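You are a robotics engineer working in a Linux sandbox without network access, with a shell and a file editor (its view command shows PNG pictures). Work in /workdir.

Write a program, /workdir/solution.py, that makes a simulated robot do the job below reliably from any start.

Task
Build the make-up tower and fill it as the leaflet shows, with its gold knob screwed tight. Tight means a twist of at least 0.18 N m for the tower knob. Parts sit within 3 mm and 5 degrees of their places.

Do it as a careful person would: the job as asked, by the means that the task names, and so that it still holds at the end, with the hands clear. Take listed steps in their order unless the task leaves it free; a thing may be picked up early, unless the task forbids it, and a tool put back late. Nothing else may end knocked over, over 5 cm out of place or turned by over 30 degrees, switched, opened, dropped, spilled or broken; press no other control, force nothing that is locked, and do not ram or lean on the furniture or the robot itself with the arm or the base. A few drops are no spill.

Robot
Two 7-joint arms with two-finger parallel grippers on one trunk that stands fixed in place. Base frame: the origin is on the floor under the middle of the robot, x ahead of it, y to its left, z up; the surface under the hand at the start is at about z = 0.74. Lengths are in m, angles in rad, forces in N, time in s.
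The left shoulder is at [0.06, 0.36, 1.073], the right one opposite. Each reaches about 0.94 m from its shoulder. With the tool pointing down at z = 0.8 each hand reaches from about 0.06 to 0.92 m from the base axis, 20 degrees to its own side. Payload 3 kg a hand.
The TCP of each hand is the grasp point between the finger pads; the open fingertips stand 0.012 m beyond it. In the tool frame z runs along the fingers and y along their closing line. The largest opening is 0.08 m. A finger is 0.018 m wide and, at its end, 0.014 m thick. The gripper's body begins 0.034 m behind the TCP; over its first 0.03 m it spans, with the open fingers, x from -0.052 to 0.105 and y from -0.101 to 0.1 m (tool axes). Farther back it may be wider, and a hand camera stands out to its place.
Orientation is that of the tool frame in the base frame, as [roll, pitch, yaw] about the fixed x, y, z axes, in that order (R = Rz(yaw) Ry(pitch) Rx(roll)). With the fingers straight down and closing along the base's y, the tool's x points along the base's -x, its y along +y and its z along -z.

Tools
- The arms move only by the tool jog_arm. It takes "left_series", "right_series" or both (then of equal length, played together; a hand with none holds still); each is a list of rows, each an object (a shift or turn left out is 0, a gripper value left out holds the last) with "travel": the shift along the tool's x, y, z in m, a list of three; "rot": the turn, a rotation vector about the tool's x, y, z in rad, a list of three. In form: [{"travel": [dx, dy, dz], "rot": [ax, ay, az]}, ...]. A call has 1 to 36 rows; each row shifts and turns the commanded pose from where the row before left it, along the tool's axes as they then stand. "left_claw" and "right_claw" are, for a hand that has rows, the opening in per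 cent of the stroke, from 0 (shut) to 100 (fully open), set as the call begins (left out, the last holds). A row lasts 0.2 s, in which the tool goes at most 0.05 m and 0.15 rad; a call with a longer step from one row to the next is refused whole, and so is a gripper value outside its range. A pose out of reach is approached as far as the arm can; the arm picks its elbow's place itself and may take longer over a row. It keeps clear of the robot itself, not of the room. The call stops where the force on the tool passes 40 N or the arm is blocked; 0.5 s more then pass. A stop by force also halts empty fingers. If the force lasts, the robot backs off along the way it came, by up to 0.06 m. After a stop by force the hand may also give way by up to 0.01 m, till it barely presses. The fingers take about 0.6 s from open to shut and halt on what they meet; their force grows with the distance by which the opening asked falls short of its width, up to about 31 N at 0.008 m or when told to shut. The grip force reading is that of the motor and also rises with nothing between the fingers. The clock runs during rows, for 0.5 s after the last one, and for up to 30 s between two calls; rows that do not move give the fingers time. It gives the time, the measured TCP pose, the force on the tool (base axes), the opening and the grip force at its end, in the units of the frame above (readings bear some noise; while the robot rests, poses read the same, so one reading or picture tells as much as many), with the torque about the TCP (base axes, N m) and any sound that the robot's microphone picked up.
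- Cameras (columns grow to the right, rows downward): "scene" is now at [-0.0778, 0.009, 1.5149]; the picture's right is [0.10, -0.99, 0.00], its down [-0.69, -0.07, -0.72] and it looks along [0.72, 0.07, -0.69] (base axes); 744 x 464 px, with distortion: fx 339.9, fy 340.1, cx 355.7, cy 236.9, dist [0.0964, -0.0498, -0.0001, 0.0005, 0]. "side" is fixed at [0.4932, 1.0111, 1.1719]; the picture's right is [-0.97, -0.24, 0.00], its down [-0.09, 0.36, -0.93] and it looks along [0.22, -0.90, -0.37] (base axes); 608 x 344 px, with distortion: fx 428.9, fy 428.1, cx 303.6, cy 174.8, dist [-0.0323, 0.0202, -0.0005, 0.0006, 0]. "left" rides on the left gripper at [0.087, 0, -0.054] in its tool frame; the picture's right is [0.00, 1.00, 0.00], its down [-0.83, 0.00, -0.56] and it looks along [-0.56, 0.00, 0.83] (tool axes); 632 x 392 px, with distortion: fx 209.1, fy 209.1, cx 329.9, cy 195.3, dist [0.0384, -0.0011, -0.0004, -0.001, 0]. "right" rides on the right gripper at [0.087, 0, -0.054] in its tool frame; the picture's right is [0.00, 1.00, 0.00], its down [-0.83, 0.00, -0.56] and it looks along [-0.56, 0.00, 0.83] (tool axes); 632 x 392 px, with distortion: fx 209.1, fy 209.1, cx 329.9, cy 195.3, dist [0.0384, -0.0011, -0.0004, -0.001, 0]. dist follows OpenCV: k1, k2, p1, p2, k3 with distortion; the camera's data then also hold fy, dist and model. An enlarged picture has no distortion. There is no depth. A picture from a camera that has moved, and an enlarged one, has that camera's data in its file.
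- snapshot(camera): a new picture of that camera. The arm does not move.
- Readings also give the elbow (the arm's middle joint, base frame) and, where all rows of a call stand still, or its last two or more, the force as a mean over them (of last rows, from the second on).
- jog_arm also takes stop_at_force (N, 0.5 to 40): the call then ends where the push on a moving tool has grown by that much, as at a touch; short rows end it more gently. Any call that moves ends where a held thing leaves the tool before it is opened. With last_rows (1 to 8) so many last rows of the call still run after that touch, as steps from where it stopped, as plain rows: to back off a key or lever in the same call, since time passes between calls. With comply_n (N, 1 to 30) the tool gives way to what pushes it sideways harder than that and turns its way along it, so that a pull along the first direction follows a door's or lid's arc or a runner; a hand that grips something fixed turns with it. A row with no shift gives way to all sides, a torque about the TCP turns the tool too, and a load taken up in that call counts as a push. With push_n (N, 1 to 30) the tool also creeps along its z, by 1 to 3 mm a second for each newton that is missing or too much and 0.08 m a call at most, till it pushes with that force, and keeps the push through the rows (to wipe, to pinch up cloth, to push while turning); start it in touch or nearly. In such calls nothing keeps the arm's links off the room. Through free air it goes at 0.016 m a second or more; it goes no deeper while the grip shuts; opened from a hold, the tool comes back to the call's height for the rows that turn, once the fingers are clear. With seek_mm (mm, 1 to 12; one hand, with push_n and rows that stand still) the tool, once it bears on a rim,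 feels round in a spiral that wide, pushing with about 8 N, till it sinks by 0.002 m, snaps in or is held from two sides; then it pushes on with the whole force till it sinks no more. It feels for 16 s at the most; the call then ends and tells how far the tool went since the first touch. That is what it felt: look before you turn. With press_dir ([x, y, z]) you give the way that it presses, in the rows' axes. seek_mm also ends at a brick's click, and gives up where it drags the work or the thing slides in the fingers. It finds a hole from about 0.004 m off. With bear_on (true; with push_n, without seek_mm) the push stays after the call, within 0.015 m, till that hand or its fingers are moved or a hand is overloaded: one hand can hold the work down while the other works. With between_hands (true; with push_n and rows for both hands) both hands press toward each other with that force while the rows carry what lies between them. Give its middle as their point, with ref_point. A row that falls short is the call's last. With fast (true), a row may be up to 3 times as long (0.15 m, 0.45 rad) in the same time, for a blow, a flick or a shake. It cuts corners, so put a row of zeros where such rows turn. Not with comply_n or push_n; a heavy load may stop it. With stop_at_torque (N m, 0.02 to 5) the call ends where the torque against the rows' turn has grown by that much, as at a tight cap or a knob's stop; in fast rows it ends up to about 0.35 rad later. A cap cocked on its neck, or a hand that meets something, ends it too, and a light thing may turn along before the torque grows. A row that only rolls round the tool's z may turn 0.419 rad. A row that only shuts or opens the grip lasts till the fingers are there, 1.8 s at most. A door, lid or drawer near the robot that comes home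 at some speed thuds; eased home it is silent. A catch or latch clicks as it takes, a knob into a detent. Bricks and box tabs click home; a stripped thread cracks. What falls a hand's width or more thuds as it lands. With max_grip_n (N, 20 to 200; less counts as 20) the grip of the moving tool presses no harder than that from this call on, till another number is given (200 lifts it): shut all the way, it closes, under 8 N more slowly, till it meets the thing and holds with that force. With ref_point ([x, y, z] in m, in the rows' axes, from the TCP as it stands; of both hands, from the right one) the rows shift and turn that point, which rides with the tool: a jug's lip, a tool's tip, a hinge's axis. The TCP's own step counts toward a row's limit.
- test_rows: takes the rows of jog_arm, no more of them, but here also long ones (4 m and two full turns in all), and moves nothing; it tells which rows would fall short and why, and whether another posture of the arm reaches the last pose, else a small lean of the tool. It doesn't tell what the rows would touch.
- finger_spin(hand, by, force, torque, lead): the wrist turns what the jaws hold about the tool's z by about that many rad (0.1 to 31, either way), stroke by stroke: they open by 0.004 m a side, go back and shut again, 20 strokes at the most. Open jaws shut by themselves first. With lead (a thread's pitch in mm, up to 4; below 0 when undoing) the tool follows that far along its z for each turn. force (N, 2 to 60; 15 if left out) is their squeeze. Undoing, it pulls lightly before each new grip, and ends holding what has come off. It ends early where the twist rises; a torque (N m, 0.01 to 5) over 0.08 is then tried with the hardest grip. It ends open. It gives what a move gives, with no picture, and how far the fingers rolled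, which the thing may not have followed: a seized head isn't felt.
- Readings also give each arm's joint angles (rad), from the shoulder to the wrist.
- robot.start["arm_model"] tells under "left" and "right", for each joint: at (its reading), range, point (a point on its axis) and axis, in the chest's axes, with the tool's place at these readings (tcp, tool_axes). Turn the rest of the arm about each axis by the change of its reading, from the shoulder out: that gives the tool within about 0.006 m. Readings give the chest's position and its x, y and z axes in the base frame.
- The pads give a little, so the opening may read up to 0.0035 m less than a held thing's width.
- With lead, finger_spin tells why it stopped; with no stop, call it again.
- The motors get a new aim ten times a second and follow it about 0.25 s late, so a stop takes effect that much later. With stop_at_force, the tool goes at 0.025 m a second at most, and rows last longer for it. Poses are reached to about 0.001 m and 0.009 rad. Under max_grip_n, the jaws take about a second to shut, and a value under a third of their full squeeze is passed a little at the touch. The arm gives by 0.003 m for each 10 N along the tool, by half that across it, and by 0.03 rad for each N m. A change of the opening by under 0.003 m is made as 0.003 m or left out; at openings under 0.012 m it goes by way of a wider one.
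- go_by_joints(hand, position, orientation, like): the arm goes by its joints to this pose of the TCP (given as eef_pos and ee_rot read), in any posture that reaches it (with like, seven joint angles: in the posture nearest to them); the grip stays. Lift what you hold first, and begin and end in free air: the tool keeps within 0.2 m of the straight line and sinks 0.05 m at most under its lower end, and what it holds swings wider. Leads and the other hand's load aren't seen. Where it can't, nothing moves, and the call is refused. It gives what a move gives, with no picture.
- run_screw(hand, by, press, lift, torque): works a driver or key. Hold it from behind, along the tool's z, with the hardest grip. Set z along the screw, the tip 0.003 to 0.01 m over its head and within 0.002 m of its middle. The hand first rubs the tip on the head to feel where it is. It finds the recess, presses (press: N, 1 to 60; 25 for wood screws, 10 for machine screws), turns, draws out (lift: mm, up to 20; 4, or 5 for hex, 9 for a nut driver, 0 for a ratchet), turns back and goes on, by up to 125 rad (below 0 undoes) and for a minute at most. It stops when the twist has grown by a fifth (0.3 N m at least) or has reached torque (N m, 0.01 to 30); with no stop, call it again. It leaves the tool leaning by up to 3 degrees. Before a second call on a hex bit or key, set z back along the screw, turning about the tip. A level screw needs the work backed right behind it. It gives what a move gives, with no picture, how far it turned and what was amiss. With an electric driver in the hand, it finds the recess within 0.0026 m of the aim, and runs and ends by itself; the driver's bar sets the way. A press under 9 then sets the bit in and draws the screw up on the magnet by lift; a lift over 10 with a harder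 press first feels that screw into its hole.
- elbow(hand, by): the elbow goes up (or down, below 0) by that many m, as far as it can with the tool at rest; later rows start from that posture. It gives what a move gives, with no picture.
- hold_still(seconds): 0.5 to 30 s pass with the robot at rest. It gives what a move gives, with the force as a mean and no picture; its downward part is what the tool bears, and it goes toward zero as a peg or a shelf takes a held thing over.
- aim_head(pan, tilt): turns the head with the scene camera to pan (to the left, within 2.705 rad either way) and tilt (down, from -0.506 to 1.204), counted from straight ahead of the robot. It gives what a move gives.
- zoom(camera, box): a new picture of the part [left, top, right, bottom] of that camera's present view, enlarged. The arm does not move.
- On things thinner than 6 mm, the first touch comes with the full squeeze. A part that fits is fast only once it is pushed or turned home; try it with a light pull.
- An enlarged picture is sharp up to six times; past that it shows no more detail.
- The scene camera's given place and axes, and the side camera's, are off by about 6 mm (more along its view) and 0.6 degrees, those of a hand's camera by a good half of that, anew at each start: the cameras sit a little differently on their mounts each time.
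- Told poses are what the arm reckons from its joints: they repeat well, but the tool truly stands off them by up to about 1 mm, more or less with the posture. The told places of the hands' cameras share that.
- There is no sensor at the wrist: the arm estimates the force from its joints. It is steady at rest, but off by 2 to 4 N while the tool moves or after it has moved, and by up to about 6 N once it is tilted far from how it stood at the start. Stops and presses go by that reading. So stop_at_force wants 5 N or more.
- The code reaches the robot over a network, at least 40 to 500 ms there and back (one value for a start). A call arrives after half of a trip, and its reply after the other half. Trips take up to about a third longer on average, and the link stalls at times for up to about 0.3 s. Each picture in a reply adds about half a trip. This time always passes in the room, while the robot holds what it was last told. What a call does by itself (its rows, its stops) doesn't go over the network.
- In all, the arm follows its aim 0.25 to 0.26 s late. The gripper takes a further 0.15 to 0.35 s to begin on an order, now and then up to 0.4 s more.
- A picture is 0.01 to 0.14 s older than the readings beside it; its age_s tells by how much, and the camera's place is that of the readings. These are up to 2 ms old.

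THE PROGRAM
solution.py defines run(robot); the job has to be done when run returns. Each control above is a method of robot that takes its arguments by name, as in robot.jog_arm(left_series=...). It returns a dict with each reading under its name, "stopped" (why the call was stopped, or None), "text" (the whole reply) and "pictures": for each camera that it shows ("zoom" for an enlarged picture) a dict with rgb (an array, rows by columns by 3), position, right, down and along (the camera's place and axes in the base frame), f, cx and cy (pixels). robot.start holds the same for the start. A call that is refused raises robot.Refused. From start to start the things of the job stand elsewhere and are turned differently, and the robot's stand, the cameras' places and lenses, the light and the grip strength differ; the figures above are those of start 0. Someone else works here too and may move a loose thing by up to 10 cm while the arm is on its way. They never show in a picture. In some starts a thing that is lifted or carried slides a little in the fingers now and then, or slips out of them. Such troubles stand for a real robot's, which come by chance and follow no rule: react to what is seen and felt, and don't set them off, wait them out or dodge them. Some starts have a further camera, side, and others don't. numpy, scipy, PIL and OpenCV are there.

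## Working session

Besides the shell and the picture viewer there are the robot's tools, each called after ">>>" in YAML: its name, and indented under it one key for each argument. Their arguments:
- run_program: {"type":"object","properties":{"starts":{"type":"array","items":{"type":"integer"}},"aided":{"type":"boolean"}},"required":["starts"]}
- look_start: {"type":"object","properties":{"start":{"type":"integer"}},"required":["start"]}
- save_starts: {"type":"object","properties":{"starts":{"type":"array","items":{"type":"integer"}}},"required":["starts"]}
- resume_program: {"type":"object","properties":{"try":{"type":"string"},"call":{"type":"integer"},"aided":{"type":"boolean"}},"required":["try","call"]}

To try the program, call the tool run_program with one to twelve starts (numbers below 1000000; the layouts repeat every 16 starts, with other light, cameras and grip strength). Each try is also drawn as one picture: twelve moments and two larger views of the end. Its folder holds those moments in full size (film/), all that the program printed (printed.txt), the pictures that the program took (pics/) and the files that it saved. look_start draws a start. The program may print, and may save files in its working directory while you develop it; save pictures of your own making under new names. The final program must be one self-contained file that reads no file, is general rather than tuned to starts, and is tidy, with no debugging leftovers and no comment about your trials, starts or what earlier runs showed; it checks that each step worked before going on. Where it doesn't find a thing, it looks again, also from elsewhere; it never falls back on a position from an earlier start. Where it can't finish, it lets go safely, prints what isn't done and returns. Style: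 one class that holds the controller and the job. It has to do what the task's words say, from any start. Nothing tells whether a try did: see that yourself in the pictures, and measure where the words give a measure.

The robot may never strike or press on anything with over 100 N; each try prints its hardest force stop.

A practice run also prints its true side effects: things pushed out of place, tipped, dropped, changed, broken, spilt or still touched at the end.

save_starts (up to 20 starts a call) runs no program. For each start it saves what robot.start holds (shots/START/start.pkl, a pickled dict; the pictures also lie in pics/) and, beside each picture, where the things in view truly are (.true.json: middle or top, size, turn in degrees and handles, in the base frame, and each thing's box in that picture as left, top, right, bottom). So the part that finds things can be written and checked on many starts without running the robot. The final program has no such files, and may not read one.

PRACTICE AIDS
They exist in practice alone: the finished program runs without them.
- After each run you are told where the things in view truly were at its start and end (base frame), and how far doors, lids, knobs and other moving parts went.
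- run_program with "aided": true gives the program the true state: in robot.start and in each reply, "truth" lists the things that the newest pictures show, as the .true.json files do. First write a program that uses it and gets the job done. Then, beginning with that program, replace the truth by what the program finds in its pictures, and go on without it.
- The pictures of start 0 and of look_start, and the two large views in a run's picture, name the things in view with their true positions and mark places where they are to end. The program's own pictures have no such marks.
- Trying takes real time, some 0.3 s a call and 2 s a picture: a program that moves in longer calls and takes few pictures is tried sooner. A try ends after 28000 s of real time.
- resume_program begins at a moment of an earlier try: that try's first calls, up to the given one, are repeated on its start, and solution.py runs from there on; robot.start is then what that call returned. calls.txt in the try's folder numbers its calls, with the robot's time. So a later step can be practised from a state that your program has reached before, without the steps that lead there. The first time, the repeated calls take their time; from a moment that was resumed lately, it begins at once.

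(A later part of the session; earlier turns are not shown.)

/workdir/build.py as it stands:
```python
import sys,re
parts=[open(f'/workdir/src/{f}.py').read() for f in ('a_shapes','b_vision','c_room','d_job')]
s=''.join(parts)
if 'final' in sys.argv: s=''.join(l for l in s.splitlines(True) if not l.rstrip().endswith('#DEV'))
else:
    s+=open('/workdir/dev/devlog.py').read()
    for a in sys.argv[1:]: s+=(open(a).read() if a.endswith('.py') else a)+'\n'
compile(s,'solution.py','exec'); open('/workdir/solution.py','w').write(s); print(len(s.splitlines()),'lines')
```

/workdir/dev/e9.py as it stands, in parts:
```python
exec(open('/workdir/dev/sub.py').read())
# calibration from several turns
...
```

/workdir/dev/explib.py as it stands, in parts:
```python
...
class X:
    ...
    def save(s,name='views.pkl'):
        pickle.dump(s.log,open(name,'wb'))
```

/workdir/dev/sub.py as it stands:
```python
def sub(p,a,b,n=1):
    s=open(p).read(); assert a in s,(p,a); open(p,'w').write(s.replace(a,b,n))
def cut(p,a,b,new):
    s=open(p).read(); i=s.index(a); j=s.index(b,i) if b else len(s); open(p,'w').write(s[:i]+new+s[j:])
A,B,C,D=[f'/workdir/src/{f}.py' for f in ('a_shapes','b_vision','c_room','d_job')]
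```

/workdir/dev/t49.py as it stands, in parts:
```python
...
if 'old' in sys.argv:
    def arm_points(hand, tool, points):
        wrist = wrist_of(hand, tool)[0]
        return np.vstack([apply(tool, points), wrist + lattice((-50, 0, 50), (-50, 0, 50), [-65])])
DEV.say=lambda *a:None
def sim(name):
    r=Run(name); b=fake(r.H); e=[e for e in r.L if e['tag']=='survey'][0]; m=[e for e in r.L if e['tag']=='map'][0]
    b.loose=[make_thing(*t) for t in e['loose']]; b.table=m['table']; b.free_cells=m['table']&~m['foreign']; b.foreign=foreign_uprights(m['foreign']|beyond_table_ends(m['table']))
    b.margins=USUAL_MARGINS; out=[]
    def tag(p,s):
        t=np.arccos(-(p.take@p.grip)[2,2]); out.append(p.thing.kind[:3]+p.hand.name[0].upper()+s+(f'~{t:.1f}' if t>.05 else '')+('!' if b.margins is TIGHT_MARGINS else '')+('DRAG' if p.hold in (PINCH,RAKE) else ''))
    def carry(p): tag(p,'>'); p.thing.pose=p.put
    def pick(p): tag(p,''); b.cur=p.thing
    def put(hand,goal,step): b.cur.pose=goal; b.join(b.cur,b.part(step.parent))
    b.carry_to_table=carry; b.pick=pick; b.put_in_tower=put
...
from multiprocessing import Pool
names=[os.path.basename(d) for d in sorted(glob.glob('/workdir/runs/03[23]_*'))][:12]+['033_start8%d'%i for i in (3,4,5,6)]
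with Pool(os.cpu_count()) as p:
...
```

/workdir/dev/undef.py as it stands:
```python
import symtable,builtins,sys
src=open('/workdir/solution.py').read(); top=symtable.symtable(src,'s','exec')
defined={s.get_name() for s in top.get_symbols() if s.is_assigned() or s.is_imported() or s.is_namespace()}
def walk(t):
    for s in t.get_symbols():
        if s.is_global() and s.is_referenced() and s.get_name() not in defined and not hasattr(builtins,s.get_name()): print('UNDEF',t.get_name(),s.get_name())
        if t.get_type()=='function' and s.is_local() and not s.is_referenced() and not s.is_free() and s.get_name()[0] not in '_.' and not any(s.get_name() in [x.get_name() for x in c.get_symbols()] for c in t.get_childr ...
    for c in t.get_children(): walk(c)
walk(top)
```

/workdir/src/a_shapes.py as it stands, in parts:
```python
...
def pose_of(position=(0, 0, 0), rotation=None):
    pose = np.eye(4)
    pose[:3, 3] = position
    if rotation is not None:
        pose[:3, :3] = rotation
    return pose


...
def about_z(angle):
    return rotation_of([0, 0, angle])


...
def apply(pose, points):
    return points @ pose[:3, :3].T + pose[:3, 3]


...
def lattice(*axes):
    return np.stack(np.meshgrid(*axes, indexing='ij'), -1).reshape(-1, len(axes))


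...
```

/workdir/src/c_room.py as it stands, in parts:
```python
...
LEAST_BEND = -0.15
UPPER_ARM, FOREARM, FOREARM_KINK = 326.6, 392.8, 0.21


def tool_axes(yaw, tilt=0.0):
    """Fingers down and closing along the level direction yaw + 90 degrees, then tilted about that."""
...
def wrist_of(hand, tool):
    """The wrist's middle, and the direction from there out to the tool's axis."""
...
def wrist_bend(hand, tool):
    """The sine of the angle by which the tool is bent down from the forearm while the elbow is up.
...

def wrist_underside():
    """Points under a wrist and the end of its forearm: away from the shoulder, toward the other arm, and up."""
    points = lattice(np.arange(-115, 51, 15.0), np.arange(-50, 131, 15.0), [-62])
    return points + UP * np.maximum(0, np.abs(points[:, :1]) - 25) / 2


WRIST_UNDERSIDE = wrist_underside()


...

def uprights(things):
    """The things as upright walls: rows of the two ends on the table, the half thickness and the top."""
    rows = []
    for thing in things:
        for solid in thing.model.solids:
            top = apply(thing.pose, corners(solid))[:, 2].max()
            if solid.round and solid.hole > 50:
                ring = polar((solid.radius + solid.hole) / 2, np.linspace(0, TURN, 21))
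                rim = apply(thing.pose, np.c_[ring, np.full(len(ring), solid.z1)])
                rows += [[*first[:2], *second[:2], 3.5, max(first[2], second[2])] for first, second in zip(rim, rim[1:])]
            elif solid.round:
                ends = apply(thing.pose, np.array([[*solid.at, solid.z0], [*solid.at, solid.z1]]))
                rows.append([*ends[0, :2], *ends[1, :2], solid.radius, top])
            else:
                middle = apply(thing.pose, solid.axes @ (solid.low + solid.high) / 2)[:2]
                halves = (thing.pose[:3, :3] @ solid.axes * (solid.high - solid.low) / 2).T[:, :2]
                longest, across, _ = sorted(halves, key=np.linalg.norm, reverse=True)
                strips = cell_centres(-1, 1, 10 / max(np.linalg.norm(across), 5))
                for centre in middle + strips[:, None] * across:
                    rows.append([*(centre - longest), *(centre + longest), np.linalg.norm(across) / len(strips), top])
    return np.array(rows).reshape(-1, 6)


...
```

>>> run_program:
  starts: [7,8,15,0]
  aided: true

```text
start 7: the program ran to its end; ended at 318 s after 145 calls; force stops 0; side effects: none; picture: runs/043_start7/film.png
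truly, at the start (base frame, m): tower base middle [0.769, 0.129, 0.757], turned -87.0 degrees; cream pot middle [0.618, 0.394, 0.76], turned -115.0 degrees; divider middle [0.642, 0.568, 0.771], turned 14.0 degrees; cream pot middle [0.575, 0.309, 0.76], turned -71.0 degrees; divider middle [0.651, 0.534, 0.771], turned 14.0 degrees; cream pot middle [0.801, 0.33, 0.76], turned -89.0 degrees; divider middle [0.659, 0.5, 0.771], turned 14.0 degrees; cream pot middle [0.706, 0.305, 0.76], turned -47.0 degrees; divider middle [0.667, 0.466, 0.771], turned 14.0 degrees; tower column middle [0.595, 0.109, 0.784], turned -68.0 degrees; large tier middle [0.944, 0.491, 0.791], turned 110.0 degrees; small tier middle [0.876, -0.107, 0.755], turned -64.0 degrees; serum bottle middle [0.853, -0.341, 0.767], turned 139.0 degrees; black lipstick middle [0.645, -0.051, 0.774], turned -3.0 degrees; serum bottle middle [0.696, -0.315, 0.767], turned 159.0 degrees; black lipstick middle [0.712, -0.194, 0.774], turned 125.0 degrees
truly, at the end (base frame, m): tower base middle [0.769, 0.129, 0.757], turned -87.0 degrees; cream pot middle [0.618, 0.394, 0.76], turned -115.0 degrees; divider middle [0.642, 0.568, 0.771], turned 14.0 degrees; cream pot middle [0.575, 0.309, 0.76], turned -71.0 degrees; divider middle [0.651, 0.534, 0.771], turned 14.0 degrees; cream pot middle [0.801, 0.33, 0.76], turned -89.0 degrees; divider middle [0.659, 0.5, 0.771], turned 14.0 degrees; cream pot middle [0.706, 0.305, 0.76], turned -47.0 degrees; divider middle [0.667, 0.466, 0.771], turned 14.0 degrees; tower column middle [0.595, 0.109, 0.784], turned -68.0 degrees; large tier middle [0.944, 0.491, 0.791], turned 110.0 degrees; small tier middle [0.821, -0.163, 0.755], turned -64.0 degrees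; serum bottle middle [0.853, -0.341, 0.767], turned 139.0 degrees; black lipstick middle [0.645, -0.051, 0.774], turned -3.0 degrees; serum bottle middle [0.696, -0.315, 0.767], turned 159.0 degrees; black lipstick middle [0.762, -0.393, 0.774], turned 109.0 degrees
small tier [ 876. -106.] wanted [-28. -29.] got [-27. -29.] lean 0.0
small tier [ 849. -135.] wanted [-28. -28.] got [-28. -28.] lean 0.0

start 8: the program ran to its end; ended at 408 s after 190 calls; force stops 0; side effects: none; picture: runs/043_start8/film.png
truly, at the start (base frame, m): tower base middle [0.82, -0.022, 0.757], turned -94.0 degrees; cream pot middle [0.696, 0.205, 0.76], turned -13.0 degrees; divider middle [0.671, 0.401, 0.771], turned 1.0 degrees; cream pot middle [0.65, 0.075, 0.76], turned 74.0 degrees; divider middle [0.672, 0.366, 0.771], turned 1.0 degrees; cream pot middle [0.804, 0.39, 0.76], turned 43.0 degrees; divider middle [0.672, 0.331, 0.771], turned 1.0 degrees; cream pot middle [0.628, -0.06, 0.76], turned -58.0 degrees; divider middle [0.673, 0.296, 0.771], turned 1.0 degrees; tower column middle [0.648, -0.354, 0.784], turned -28.0 degrees; large tier middle [0.84, 0.245, 0.791], turned -90.0 degrees; small tier middle [0.944, -0.297, 0.755], turned -86.0 degrees; serum bottle middle [0.624, -0.27, 0.767], turned -66.0 degrees; black lipstick middle [0.711, -0.253, 0.774], turned -134.0 degrees; serum bottle middle [0.666, -0.17, 0.767], turned -135.0 degrees; black lipstick middle [0.872, -0.466, 0.774], turned -132.0 degrees
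truly, at the end (base frame, m): tower base middle [0.82, -0.022, 0.757], turned -94.0 degrees; cream pot middle [0.696, 0.205, 0.76], turned -13.0 degrees; divider middle [0.671, 0.401, 0.771], turned 1.0 degrees; cream pot middle [0.65, 0.075, 0.76], turned 74.0 degrees; divider middle [0.672, 0.366, 0.771], turned 1.0 degrees; cream pot middle [0.804, 0.39, 0.76], turned 43.0 degrees; divider middle [0.672, 0.331, 0.771], turned 1.0 degrees; cream pot middle [0.628, -0.06, 0.76], turned -58.0 degrees; divider middle [0.673, 0.296, 0.771], turned 1.0 degrees; tower column middle [0.678, -0.583, 0.784], turned -90.0 degrees; large tier middle [0.84, 0.245, 0.791], turned -90.0 degrees; small tier middle [0.907, -0.314, 0.755], turned -85.0 degrees; serum bottle middle [0.584, -0.271, 0.754], turned -90.0 degrees; black lipstick middle [0.741, -0.174, 0.774], turned -132.0 degrees; serum bottle middle [0.666, -0.17, 0.767], turned -135.0 degrees; black lipstick middle [0.772, -0.554, 0.774], turned -102.0 degrees
small tier [ 944. -297.] wanted [-34. -22.] got [-32. -20.] lean 0.0
small tier [ 912. -318.] wanted [-36.  17.] got [-6.  4.] lean 0.0

start 15: the program ran to its end; ended at 412 s after 167 calls; force stops 0; side effects: none; picture: runs/043_start15/film.png
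truly, at the start (base frame, m): tower base middle [0.804, 0.08, 0.757], turned -80.0 degrees; cream pot middle [0.886, 0.466, 0.76], turned -72.0 degrees; divider middle [0.621, 0.498, 0.771], turned 27.0 degrees; cream pot middle [0.631, 0.159, 0.76], turned 47.0 degrees; divider middle [0.637, 0.467, 0.771], turned 27.0 degrees; cream pot middle [0.71, 0.327, 0.76], turned -93.0 degrees; divider middle [0.653, 0.436, 0.771], turned 27.0 degrees; cream pot middle [0.596, 0.306, 0.76], turned 76.0 degrees; divider middle [0.669, 0.404, 0.771], turned 27.0 degrees; tower column middle [0.615, -0.059, 0.784], turned 24.0 degrees; large tier middle [0.845, 0.317, 0.791], turned 177.0 degrees; small tier middle [0.906, -0.253, 0.755], turned -20.0 degrees; serum bottle middle [0.79, -0.447, 0.767], turned 16.0 degrees; black lipstick middle [0.676, -0.13, 0.774], turned 171.0 degrees; serum bottle middle [0.738, -0.207, 0.767], turned -26.0 degrees; black lipstick middle [0.688, -0.281, 0.774], turned 151.0 degrees
truly, at the end (base frame, m): tower base middle [0.804, 0.08, 0.757], turned -80.0 degrees; cream pot middle [0.886, 0.466, 0.76], turned -72.0 degrees; divider middle [0.621, 0.498, 0.771], turned 27.0 degrees; cream pot middle [0.631, 0.159, 0.76], turned 47.0 degrees; divider middle [0.637, 0.467, 0.771], turned 27.0 degrees; cream pot middle [0.71, 0.327, 0.76], turned -93.0 degrees; divider middle [0.653, 0.436, 0.771], turned 27.0 degrees; cream pot middle [0.596, 0.306, 0.76], turned 76.0 degrees; divider middle [0.669, 0.404, 0.771], turned 27.0 degrees; tower column middle [0.615, -0.059, 0.784], turned 24.0 degrees; large tier middle [0.845, 0.317, 0.791], turned 177.0 degrees; small tier middle [0.841, -0.298, 0.755], turned -20.0 degrees; serum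 bottle middle [0.79, -0.447, 0.767], turned 16.0 degrees; black lipstick middle [0.676, -0.13, 0.774], turned 171.0 degrees; serum bottle middle [0.738, -0.207, 0.767], turned -26.0 degrees; black lipstick middle [0.777, -0.544, 0.774], turned 135.0 degrees
small tier [ 906. -253.] wanted [-32. -23.] got [-33. -22.] lean 0.0
small tier [ 873. -275.] wanted [-33. -23.] got [-33. -22.] lean 0.0

start 0: the program ran to its end; ended at 380 s after 189 calls; force stops 0; side effects: none; picture: runs/043_start0/film.png
truly, at the start (base frame, m): tower base middle [0.778, 0.111, 0.757], turned -89.0 degrees; cream pot middle [0.895, 0.514, 0.76], turned 74.0 degrees; divider middle [0.633, 0.514, 0.771], turned -2.0 degrees; cream pot middle [0.612, 0.227, 0.76], turned -6.0 degrees; divider middle [0.632, 0.479, 0.771], turned -2.0 degrees; cream pot middle [0.606, 0.093, 0.76], turned -17.0 degrees; divider middle [0.631, 0.444, 0.771], turned -2.0 degrees; cream pot middle [0.71, 0.329, 0.76], turned -41.0 degrees; divider middle [0.629, 0.409, 0.771], turned -2.0 degrees; tower column middle [0.656, -0.261, 0.784], turned -144.0 degrees; large tier middle [0.855, 0.354, 0.791], turned -90.0 degrees; small tier middle [0.935, -0.248, 0.755], turned -4.0 degrees; serum bottle middle [0.835, -0.312, 0.767], turned -13.0 degrees; black lipstick middle [0.696, -0.347, 0.774], turned -21.0 degrees; serum bottle middle [0.682, -0.106, 0.767], turned 134.0 degrees; black lipstick middle [0.661, -0.045, 0.774], turned 106.0 degrees
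truly, at the end (base frame, m): tower base middle [0.778, 0.111, 0.757], turned -89.0 degrees; cream pot middle [0.895, 0.514, 0.76], turned 74.0 degrees; divider middle [0.633, 0.514, 0.771], turned -2.0 degrees; cream pot middle [0.612, 0.227, 0.76], turned -6.0 degrees; divider middle [0.632, 0.479, 0.771], turned -2.0 degrees; cream pot middle [0.606, 0.093, 0.76], turned -17.0 degrees; divider middle [0.631, 0.444, 0.771], turned -2.0 degrees; cream pot middle [0.71, 0.329, 0.76], turned -41.0 degrees; divider middle [0.629, 0.409, 0.771], turned -2.0 degrees; tower column middle [0.603, -0.448, 0.784], turned 179.0 degrees; large tier middle [0.855, 0.354, 0.791], turned -90.0 degrees; small tier middle [0.861, -0.22, 0.755], turned -5.0 degrees; serum bottle middle [0.668, -0.488, 0.767], turned -28.0 degrees; black lipstick middle [0.763, -0.488, 0.774], turned -51.0 degrees; serum bottle middle [0.682, -0.106, 0.767], turned 134.0 degrees; black lipstick middle [0.661, -0.045, 0.774], turned 106.0 degrees
small tier [ 935. -248.] wanted [-37.  15.] got [-37.  15.] lean 0.0
small tier [ 898. -233.] wanted [-38.  14.] got [-37.  14.] lean 0.0
```

```bash
cd /workdir && grep -n "PICK\|SETBACK\|orce': 8\|orce': 12" runs/043_start8/log.txt | cut -c1-230; tail -22 runs/043_start8/log.txt | cut -c1-230 | head -14;  grep -h "DRAG" runs/043_start*/log.txt | cut -c1-170
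```

```text
22:[44 85 real 132] PICK lipstick right [ 873. -467.  740.] -> [ 772. -552.  740.] h 47.50 None leans 0.00 0.00 tools 0.20 0.20 cost 3.09 tilt 0.20 yaws -0.00 0.52
41:[66 153 real 189] PICK column right [ 647. -354.  740.] -> [ 678. -582.  740.] h 49 None leans 0.00 0.00 tools 0.00 0.00 cost 0.04 tilt 0.00 yaws 1.09 -0.00
61:[87 195 real 230] PICK lipstick right [ 711. -253.  740.] -> [ 742. -172.  740.] h 47.50 None leans 0.00 0.00 tools 0.00 0.00 cost 0.00 tilt 0.00 yaws 1.04 1.05
82:[109 236 real 267] PICK small tier right [ 944. -297.  739.] -> [ 910. -319.  739.] h DRAG None leans 0.00 0.00 tools 0.70 0.70 cost 73.55 tilt 0.70 yaws -3.07 -3.07
93:[119 256]   jog r 7 [ 922. -338.  756.] err [0.58 0.61 5.09] [1. 7. 5.] F [-2.5 -1.9  8.4] gap 0.00 {'orce': 8} 
95:[121 259]   jog r 6 [ 889. -359.  755.] err [0.54 1.11 5.19] [2. 7. 4.] F [ 0.3 -1.1  5.7] gap 0.00 {'orce': 12} 
107:[137 288 real 312] PICK knob right [ 844. -278.  740.] -> [ 598. -522.  740.] h 3 None leans 0.00 0.00 tools 0.20 0.20 cost 2.12 tilt 0.20 yaws -0.26 1.83
127:[159 341 real 357] PICK small tier right [ 912. -318.  740.] -> [ 876. -300.  740.] h DRAG None leans 0.00 0.00 tools 0.70 0.70 cost 74.71 tilt 0.70 yaws -3.09 -3.09
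135:[168 359]   jog r 7 [ 885. -283.  756.] err [ 0.28 -0.01  5.97] [-2.  1.  2.] F [-1.3 -2.9 -0.1] gap 0.00 {'orce': 8} stopped in row 7 (right hand): the force on the tool changed by as much as was asked; the commanded pose now
137:[170 362]   jog r 6 [ 850. -266.  760.] err [-0.89 -0.52  0.1 ] [ 0. -0. -0.] F [-0.1 -2.6 -1.3] gap 0.00 {'orce': 12} 
[162 348]   around lipstick [ 741. -173.] -0.10
[163 348]   refit small tier d [ 0.21 -0.49 -0.49] [-1. -0.  1.] z 739.51 sup 0.94 443
[164 354]   jog r 12 [ 885. -283.  764.] err [-0.11 -0.4  -0.43] [-8.  0.  0.] F [ 1.1 -3.9  0. ] gap 0.00 {'orce': 9} 
[166 355]   refit small tier d [-0.04  0.47  0.45] [-0. -0. -2.] z 739.95 sup 0.93 386
[167 357]   jog r 1 [ 885. -283.  764.] err [-0.12 -0.51 -0.33] [-5.  0.  0.] F [ 1.1 -4.   0. ] gap 0.00 {'ip_n': 20, 'claw': 0.0} 
[168 359]   jog r 7 [ 885. -283.  756.] err [ 0.28 -0.01  5.97] [-2.  1.  2.] F [-1.3 -2.9 -0.1] gap 0.00 {'orce': 8} stopped in row 7 (right hand): the force on the tool changed by as much as was asked; the commanded pose now lie
[169 360]   jog r 1 [ 886. -283.  760.] err [-0.4 -0.1  0.4] [ 1.  0. -0.] F [-0.6 -3.2  1.3] gap 0.00 {} 
[170 362]   jog r 6 [ 850. -266.  760.] err [-0.89 -0.52  0.1 ] [ 0. -0. -0.] F [-0.1 -2.6 -1.3] gap 0.00 {'orce': 12} 
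[171 363]   jog r 1 [ 850. -266.  760.] err [-0.69 -0.52  0.1 ] [ 0. -0. -0.] F [-0.1 -2.6 -1.3] gap 0.00 {'claw': 0.0} 
[172 366]   jog r 7 [ 850. -266.  869.] err [-0.69 -0.02 -0.19] [ 0. -0. -0.] F [-1.9 -3.2 -1.4] gap 0.00 {} 
[173 367]   jog r 1 [ 850. -266.  869.] err [-0.59  0.08 -0.19] [ 0. -0. -0.] F [-1.9 -3.2 -1.4] gap 79.80 {'claw': 100.0} 
[174 375]   jog r 33 [ 758. -309.  920.] err [-0.27 -0.58 -0.2 ] [-5. -0.  3.] F [-0.2 -3.  -0.6] gap 79.80 {} 
[174 375]   elbow before r [ 282. -283. 1300.] [ 0.48  0.56 -0.44  1.84  0.44  0.52 -0.28] [-0.27 -0.58 -0.2 ] 
[175 376]   elbow after r [ 284. -309. 1305.] [ 0.32  0.53 -0.26  1.85  0.26  0.49 -0.17] [-0.27 -1.18 -0.5 ] 
[131 263 real 300] PICK small tier right [ 935. -248.  740.] -> [ 898. -233.  740.] h DRAG None leans 0.00 0.00 tools 0.70 0.70 cost 70.67 tilt 0.70 yaws -3.01 -3.01
[158 314 real 341] PICK small tier right [ 898. -233.  740.] -> [ 860. -220.  740.] h DRAG None leans 0.00 0.00 tools 0.70 0.70 cost 70.99 tilt 0.70 yaws -2.99 -2.99
[89 222 real 234] PICK small tier right [ 906. -253.  739.] -> [ 874. -276.  739.] h DRAG None leans 0.00 0.00 tools 0.70 0.70 cost 75.98 tilt 0.70 yaws -3.02 -3.02
[136 336 real 330] PICK small tier right [ 873. -275.  740.] -> [ 840. -298.  740.] h DRAG None leans 0.00 0.00 tools 0.70 0.70 cost 72.68 tilt 0.70 yaws -3.04 -3.04
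[88 193 real 209] PICK small tier right [ 876. -106.  740.] -> [ 849. -134.  740.] h DRAG None leans 0.00 0.00 tools 0.70 0.70 cost 72.55 tilt 0.70 yaws -2.84 -2.84
[114 245 real 253] PICK small tier right [ 849. -135.  740.] -> [ 821. -163.  740.] h DRAG None leans 0.00 0.00 tools 0.70 0.70 cost 72.02 tilt 0.70 yaws -2.86 -2.86
[109 236 real 267] PICK small tier right [ 944. -297.  739.] -> [ 910. -319.  739.] h DRAG None leans 0.00 0.00 tools 0.70 0.70 cost 73.55 tilt 0.70 yaws -3.07 -3.07
[159 341 real 357] PICK small tier right [ 912. -318.  740.] -> [ 876. -300.  740.] h DRAG None leans 0.00 0.00 tools 0.70 0.70 cost 74.71 tilt 0.70 yaws -3.09 -3.09
```

```bash
cd /workdir && ls runs/043_start8/film; python - <<'E'
from PIL import Image
import glob
fs=sorted(glob.glob('runs/043_start8/film/*'))[6:12]
m=Image.new('RGB',(3*480,2*360))
for i,p in enumerate(fs): m.paste(Image.open(p).convert('RGB').crop((330,110,570,290)).resize((480,360),Image.LANCZOS),(i%3*480,i//3*360))
m.save('/tmp/m.png')
E
```

```text
00_0s.png
01_19s.png
02_47s.png
03_64s.png
04_127s.png
05_151s.png
06_179s.png
07_219s.png
08_257s.png
09_305s.png
10_359s.png
11_408s.png
```

View /tmp/m.png

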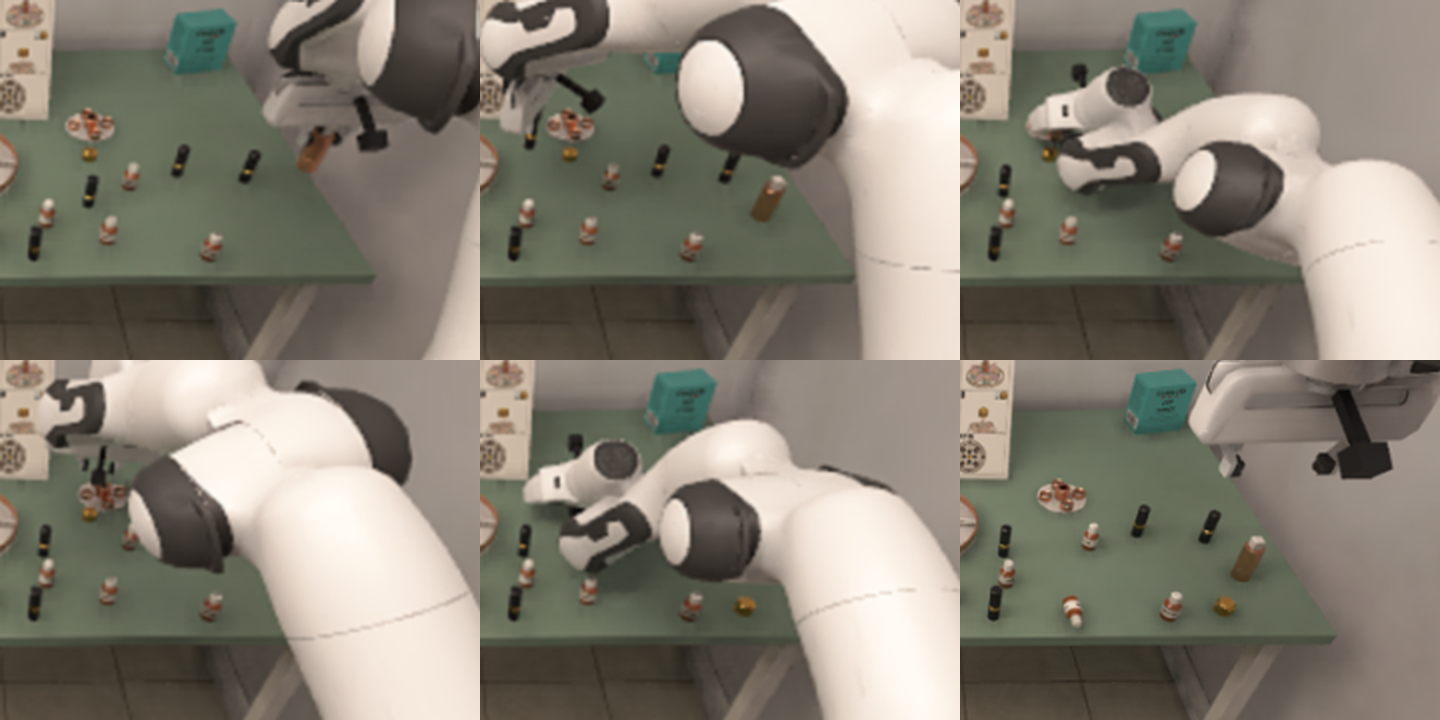

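```bash
cd /workdir && python - <<'E'
exec(open('dev/sub.py').read())
cut(C,"def wrist_underside(","WRIST_UNDERSIDE =",'''def wrist_underside():
    """Points under a wrist and the end of its forearm: away from the shoulder, toward the other arm, and up.
    The link on the inner side dips as the elbow drifts."""
    along, inward, _ = lattice(np.arange(-115, 51, 15.0), np.arange(-50, 131, 15.0), [0]).T
    return np.c_[along, inward, np.maximum(0, np.abs(along) - 30) / 2 - np.maximum(0, inward) / 5 - 66]


''')
E
export OMP_NUM_THREADS=1; python dev/t49.py > /tmp/new.txt; diff /tmp/old.txt /tmp/new.txt | grep '^>'; python dev/t45.py 2>&1 | tail -13
```

```text
> start71 colL> basL> larL~0.8 botR~0.2 smaR~0.6 lipR~0.2 lipR~0.2
> start77 potR> basL>~0.2 potL~0.4 botR~0.2 knoR>~0.6
> start80 potL> lipR> basL> potL~0.4 larL~0.2 botR~0.2 lipR> smaR~0.8 lipR~0.2 lipR~0.6
> start84 basL> potL~0.2 colR~0.6 lipR>~0.2 knoR>~0.4 botR>~0.8! lipR~0.4! FAIL no bottle is to be seen
inf 1.0451796054840088
inf
no foreign inf
small tier 0 pppccccccRR--------
small tier 10 pppccccccRR--------
small tier 20 pppccccccRRR-------
small tier 30 pppccccRRRRR-------
small tier 45 pppccRRRRRRR-------
large tier 0 ppppppRRRRRRRRRR---
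large tier 10 ppppppccccRRRRRR---
large tier 20 pppppccccccccRRR---
large tier 30 ppppccccccccccc----
large tier 45 pcccccccccccccc----
```

```bash
cd /workdir && python - <<'E'
exec(open('dev/sub.py').read())
cut(C,"def wrist_underside(","def uprights(",'''def arm_points(hand, tool, points):
    """A hand's points in the base frame, with the underside of its wrist. The link on
    the wrist's inner side may roll downward, the more so the straighter the wrist is."""
    wrist = wrist_of(hand, tool)[0]
    x, y, _ = wrist - hand.shoulder
    along, inward, _ = WRIST_OUTLINE.T
    dip = np.maximum(0, inward) * np.clip(0.4 - wrist_bend(hand, tool), 0, 0.25)
    underside = np.c_[along, -hand.side * inward, np.maximum(0, np.abs(along) - 28) / 2 - dip - 64]
    return np.vstack([apply(tool, points), apply(pose_of(wrist, about_z(np.arctan2(y, x))), underside)])


''')
sub(C,"UPPER_ARM, FOREARM, FOREARM_KINK = 326.6, 392.8, 0.21\n","UPPER_ARM, FOREARM, FOREARM_KINK = 326.6, 392.8, 0.21\n# A wrist as seen from above: away from the shoulder, and toward the other arm.\nWRIST_OUTLINE = lattice(np.arange(-115, 51, 15.0), np.arange(-50, 131, 15.0), [0])\n")
sub('/workdir/dev/t49.py',"def carry(p): tag(p,'>'); p.thing.pose=p.put","def carry(p):\n        tag(p,'>'); p.thing.pose=p.put\n        if p.thing in b.tower: b.tower.remove(p.thing); b.loose.append(p.thing); out.append('OUT!!')")
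sub('/workdir/dev/t49.py',"names=[os.path.basename(d) for d in sorted(glob.glob('/workdir/runs/03[23]_*'))][:12]+['033_start8%d'%i for i in (3,4,5,6)]","names=[os.path.basename(d) for d in sorted(glob.glob('/workdir/runs/03[23]_*'))]")
E
export OMP_NUM_THREADS=1; python dev/t49.py > /tmp/new.txt; cat /tmp/new.txt
```

```text
start71 colL> basL> larL~0.8 botR~0.2 smaR~0.6 lipR~0.2 lipR~0.2
start72 potL> potR> basR>~0.4 larL~0.2 smaR>~0.4 knoR>~0.2 lipR~0.2
start73 basL>~0.2 potL~0.2 lipR~0.6
start74 potL> botR> basR> potL~0.2 divL~0.2 larL~0.2 botR~0.2 smaR~0.6
start75 botR> basR>~0.4 potL~0.2 colR~0.4 larL~0.2 smaR~0.2 lipR> lipR~0.2
start76 potL> lipL> basL>~0.4 potL~0.2 botR~0.2 botR~0.2 lipR> smaR~0.4 lipR>
start77 potR> basL>~0.2 potL~0.4 botR~0.2 knoR>~0.6
start78 basL> divL~0.2 larL~0.6 botR~0.2 smaR~0.4 knoR>~0.2 lipL~0.2
start79 colR> basL>~0.2 potL~0.4 larL~0.2 botR~0.8 smaR~0.4 lipR> lipR~0.2
start80 potL> lipR> basL> potL~0.4 larL~0.2 botR~0.2 knoR>~0.2 lipR> smaR~0.8 lipR~0.2 lipR~0.6
start81 potL> basR> potL~0.2 lipR~0.2 lipR~0.2
start82 potL> basL> larL~0.2 smaR~0.6 lipR~0.2 lipR~0.2
start71 colL> basL> larL~0.8 botR~0.2 smaR~0.4 lipR~0.2 lipR~0.2
start83 potL> botR> basR> larL~0.2
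start84 basL> potL~0.2 colR~0.6 lipR> lipR> lipR~0.4
start85 basR> potL~0.4 potL~0.4 botR~0.2 smaR~0.2 lipR> lipR~0.6
start86 potL> lipL> basL> colR~0.6 smaR~0.6 lipR~0.2
start87 colL> basL> larL~0.8 botR~0.2 smaR~0.4 lipR~0.2 lipR~0.2
start88 potL> potR> basR>~0.4 larL~0.2 smaR>~0.4 lipR~0.2
start89 basL>~0.2 potL~0.2 lipR~0.6
start90 potL> botR> basR> potL~0.2 divL~0.2 larL~0.2 botR~0.2 FAIL no bottle is to be seen
start91 botR> basR>~0.4 potL~0.2 colR~0.4 larL~0.2 smaR~0.2 lipR> lipR~0.2
start92 potL> lipL> basL>~0.4 potL~0.2 botR~0.2 botR~0.2 lipR> smaR~0.4 lipR>
start93 potR> basL>~0.2 potL~0.4 botR~0.2 knoR>~0.6
```

```bash
cd /workdir && grep -m3 "survey" runs/033_start90/log.txt | sed 's/.*missing/missing/'; python build.py && python dev/undef.py | grep UNDEF; awk 'length>125' src/*.py | grep -v '#DEV' | wc -l; cp -r src bak/src_044
```

```text
missing {'bottle': 1}
missing {'bottle': 1}
missing {}
2334 lines
0
```

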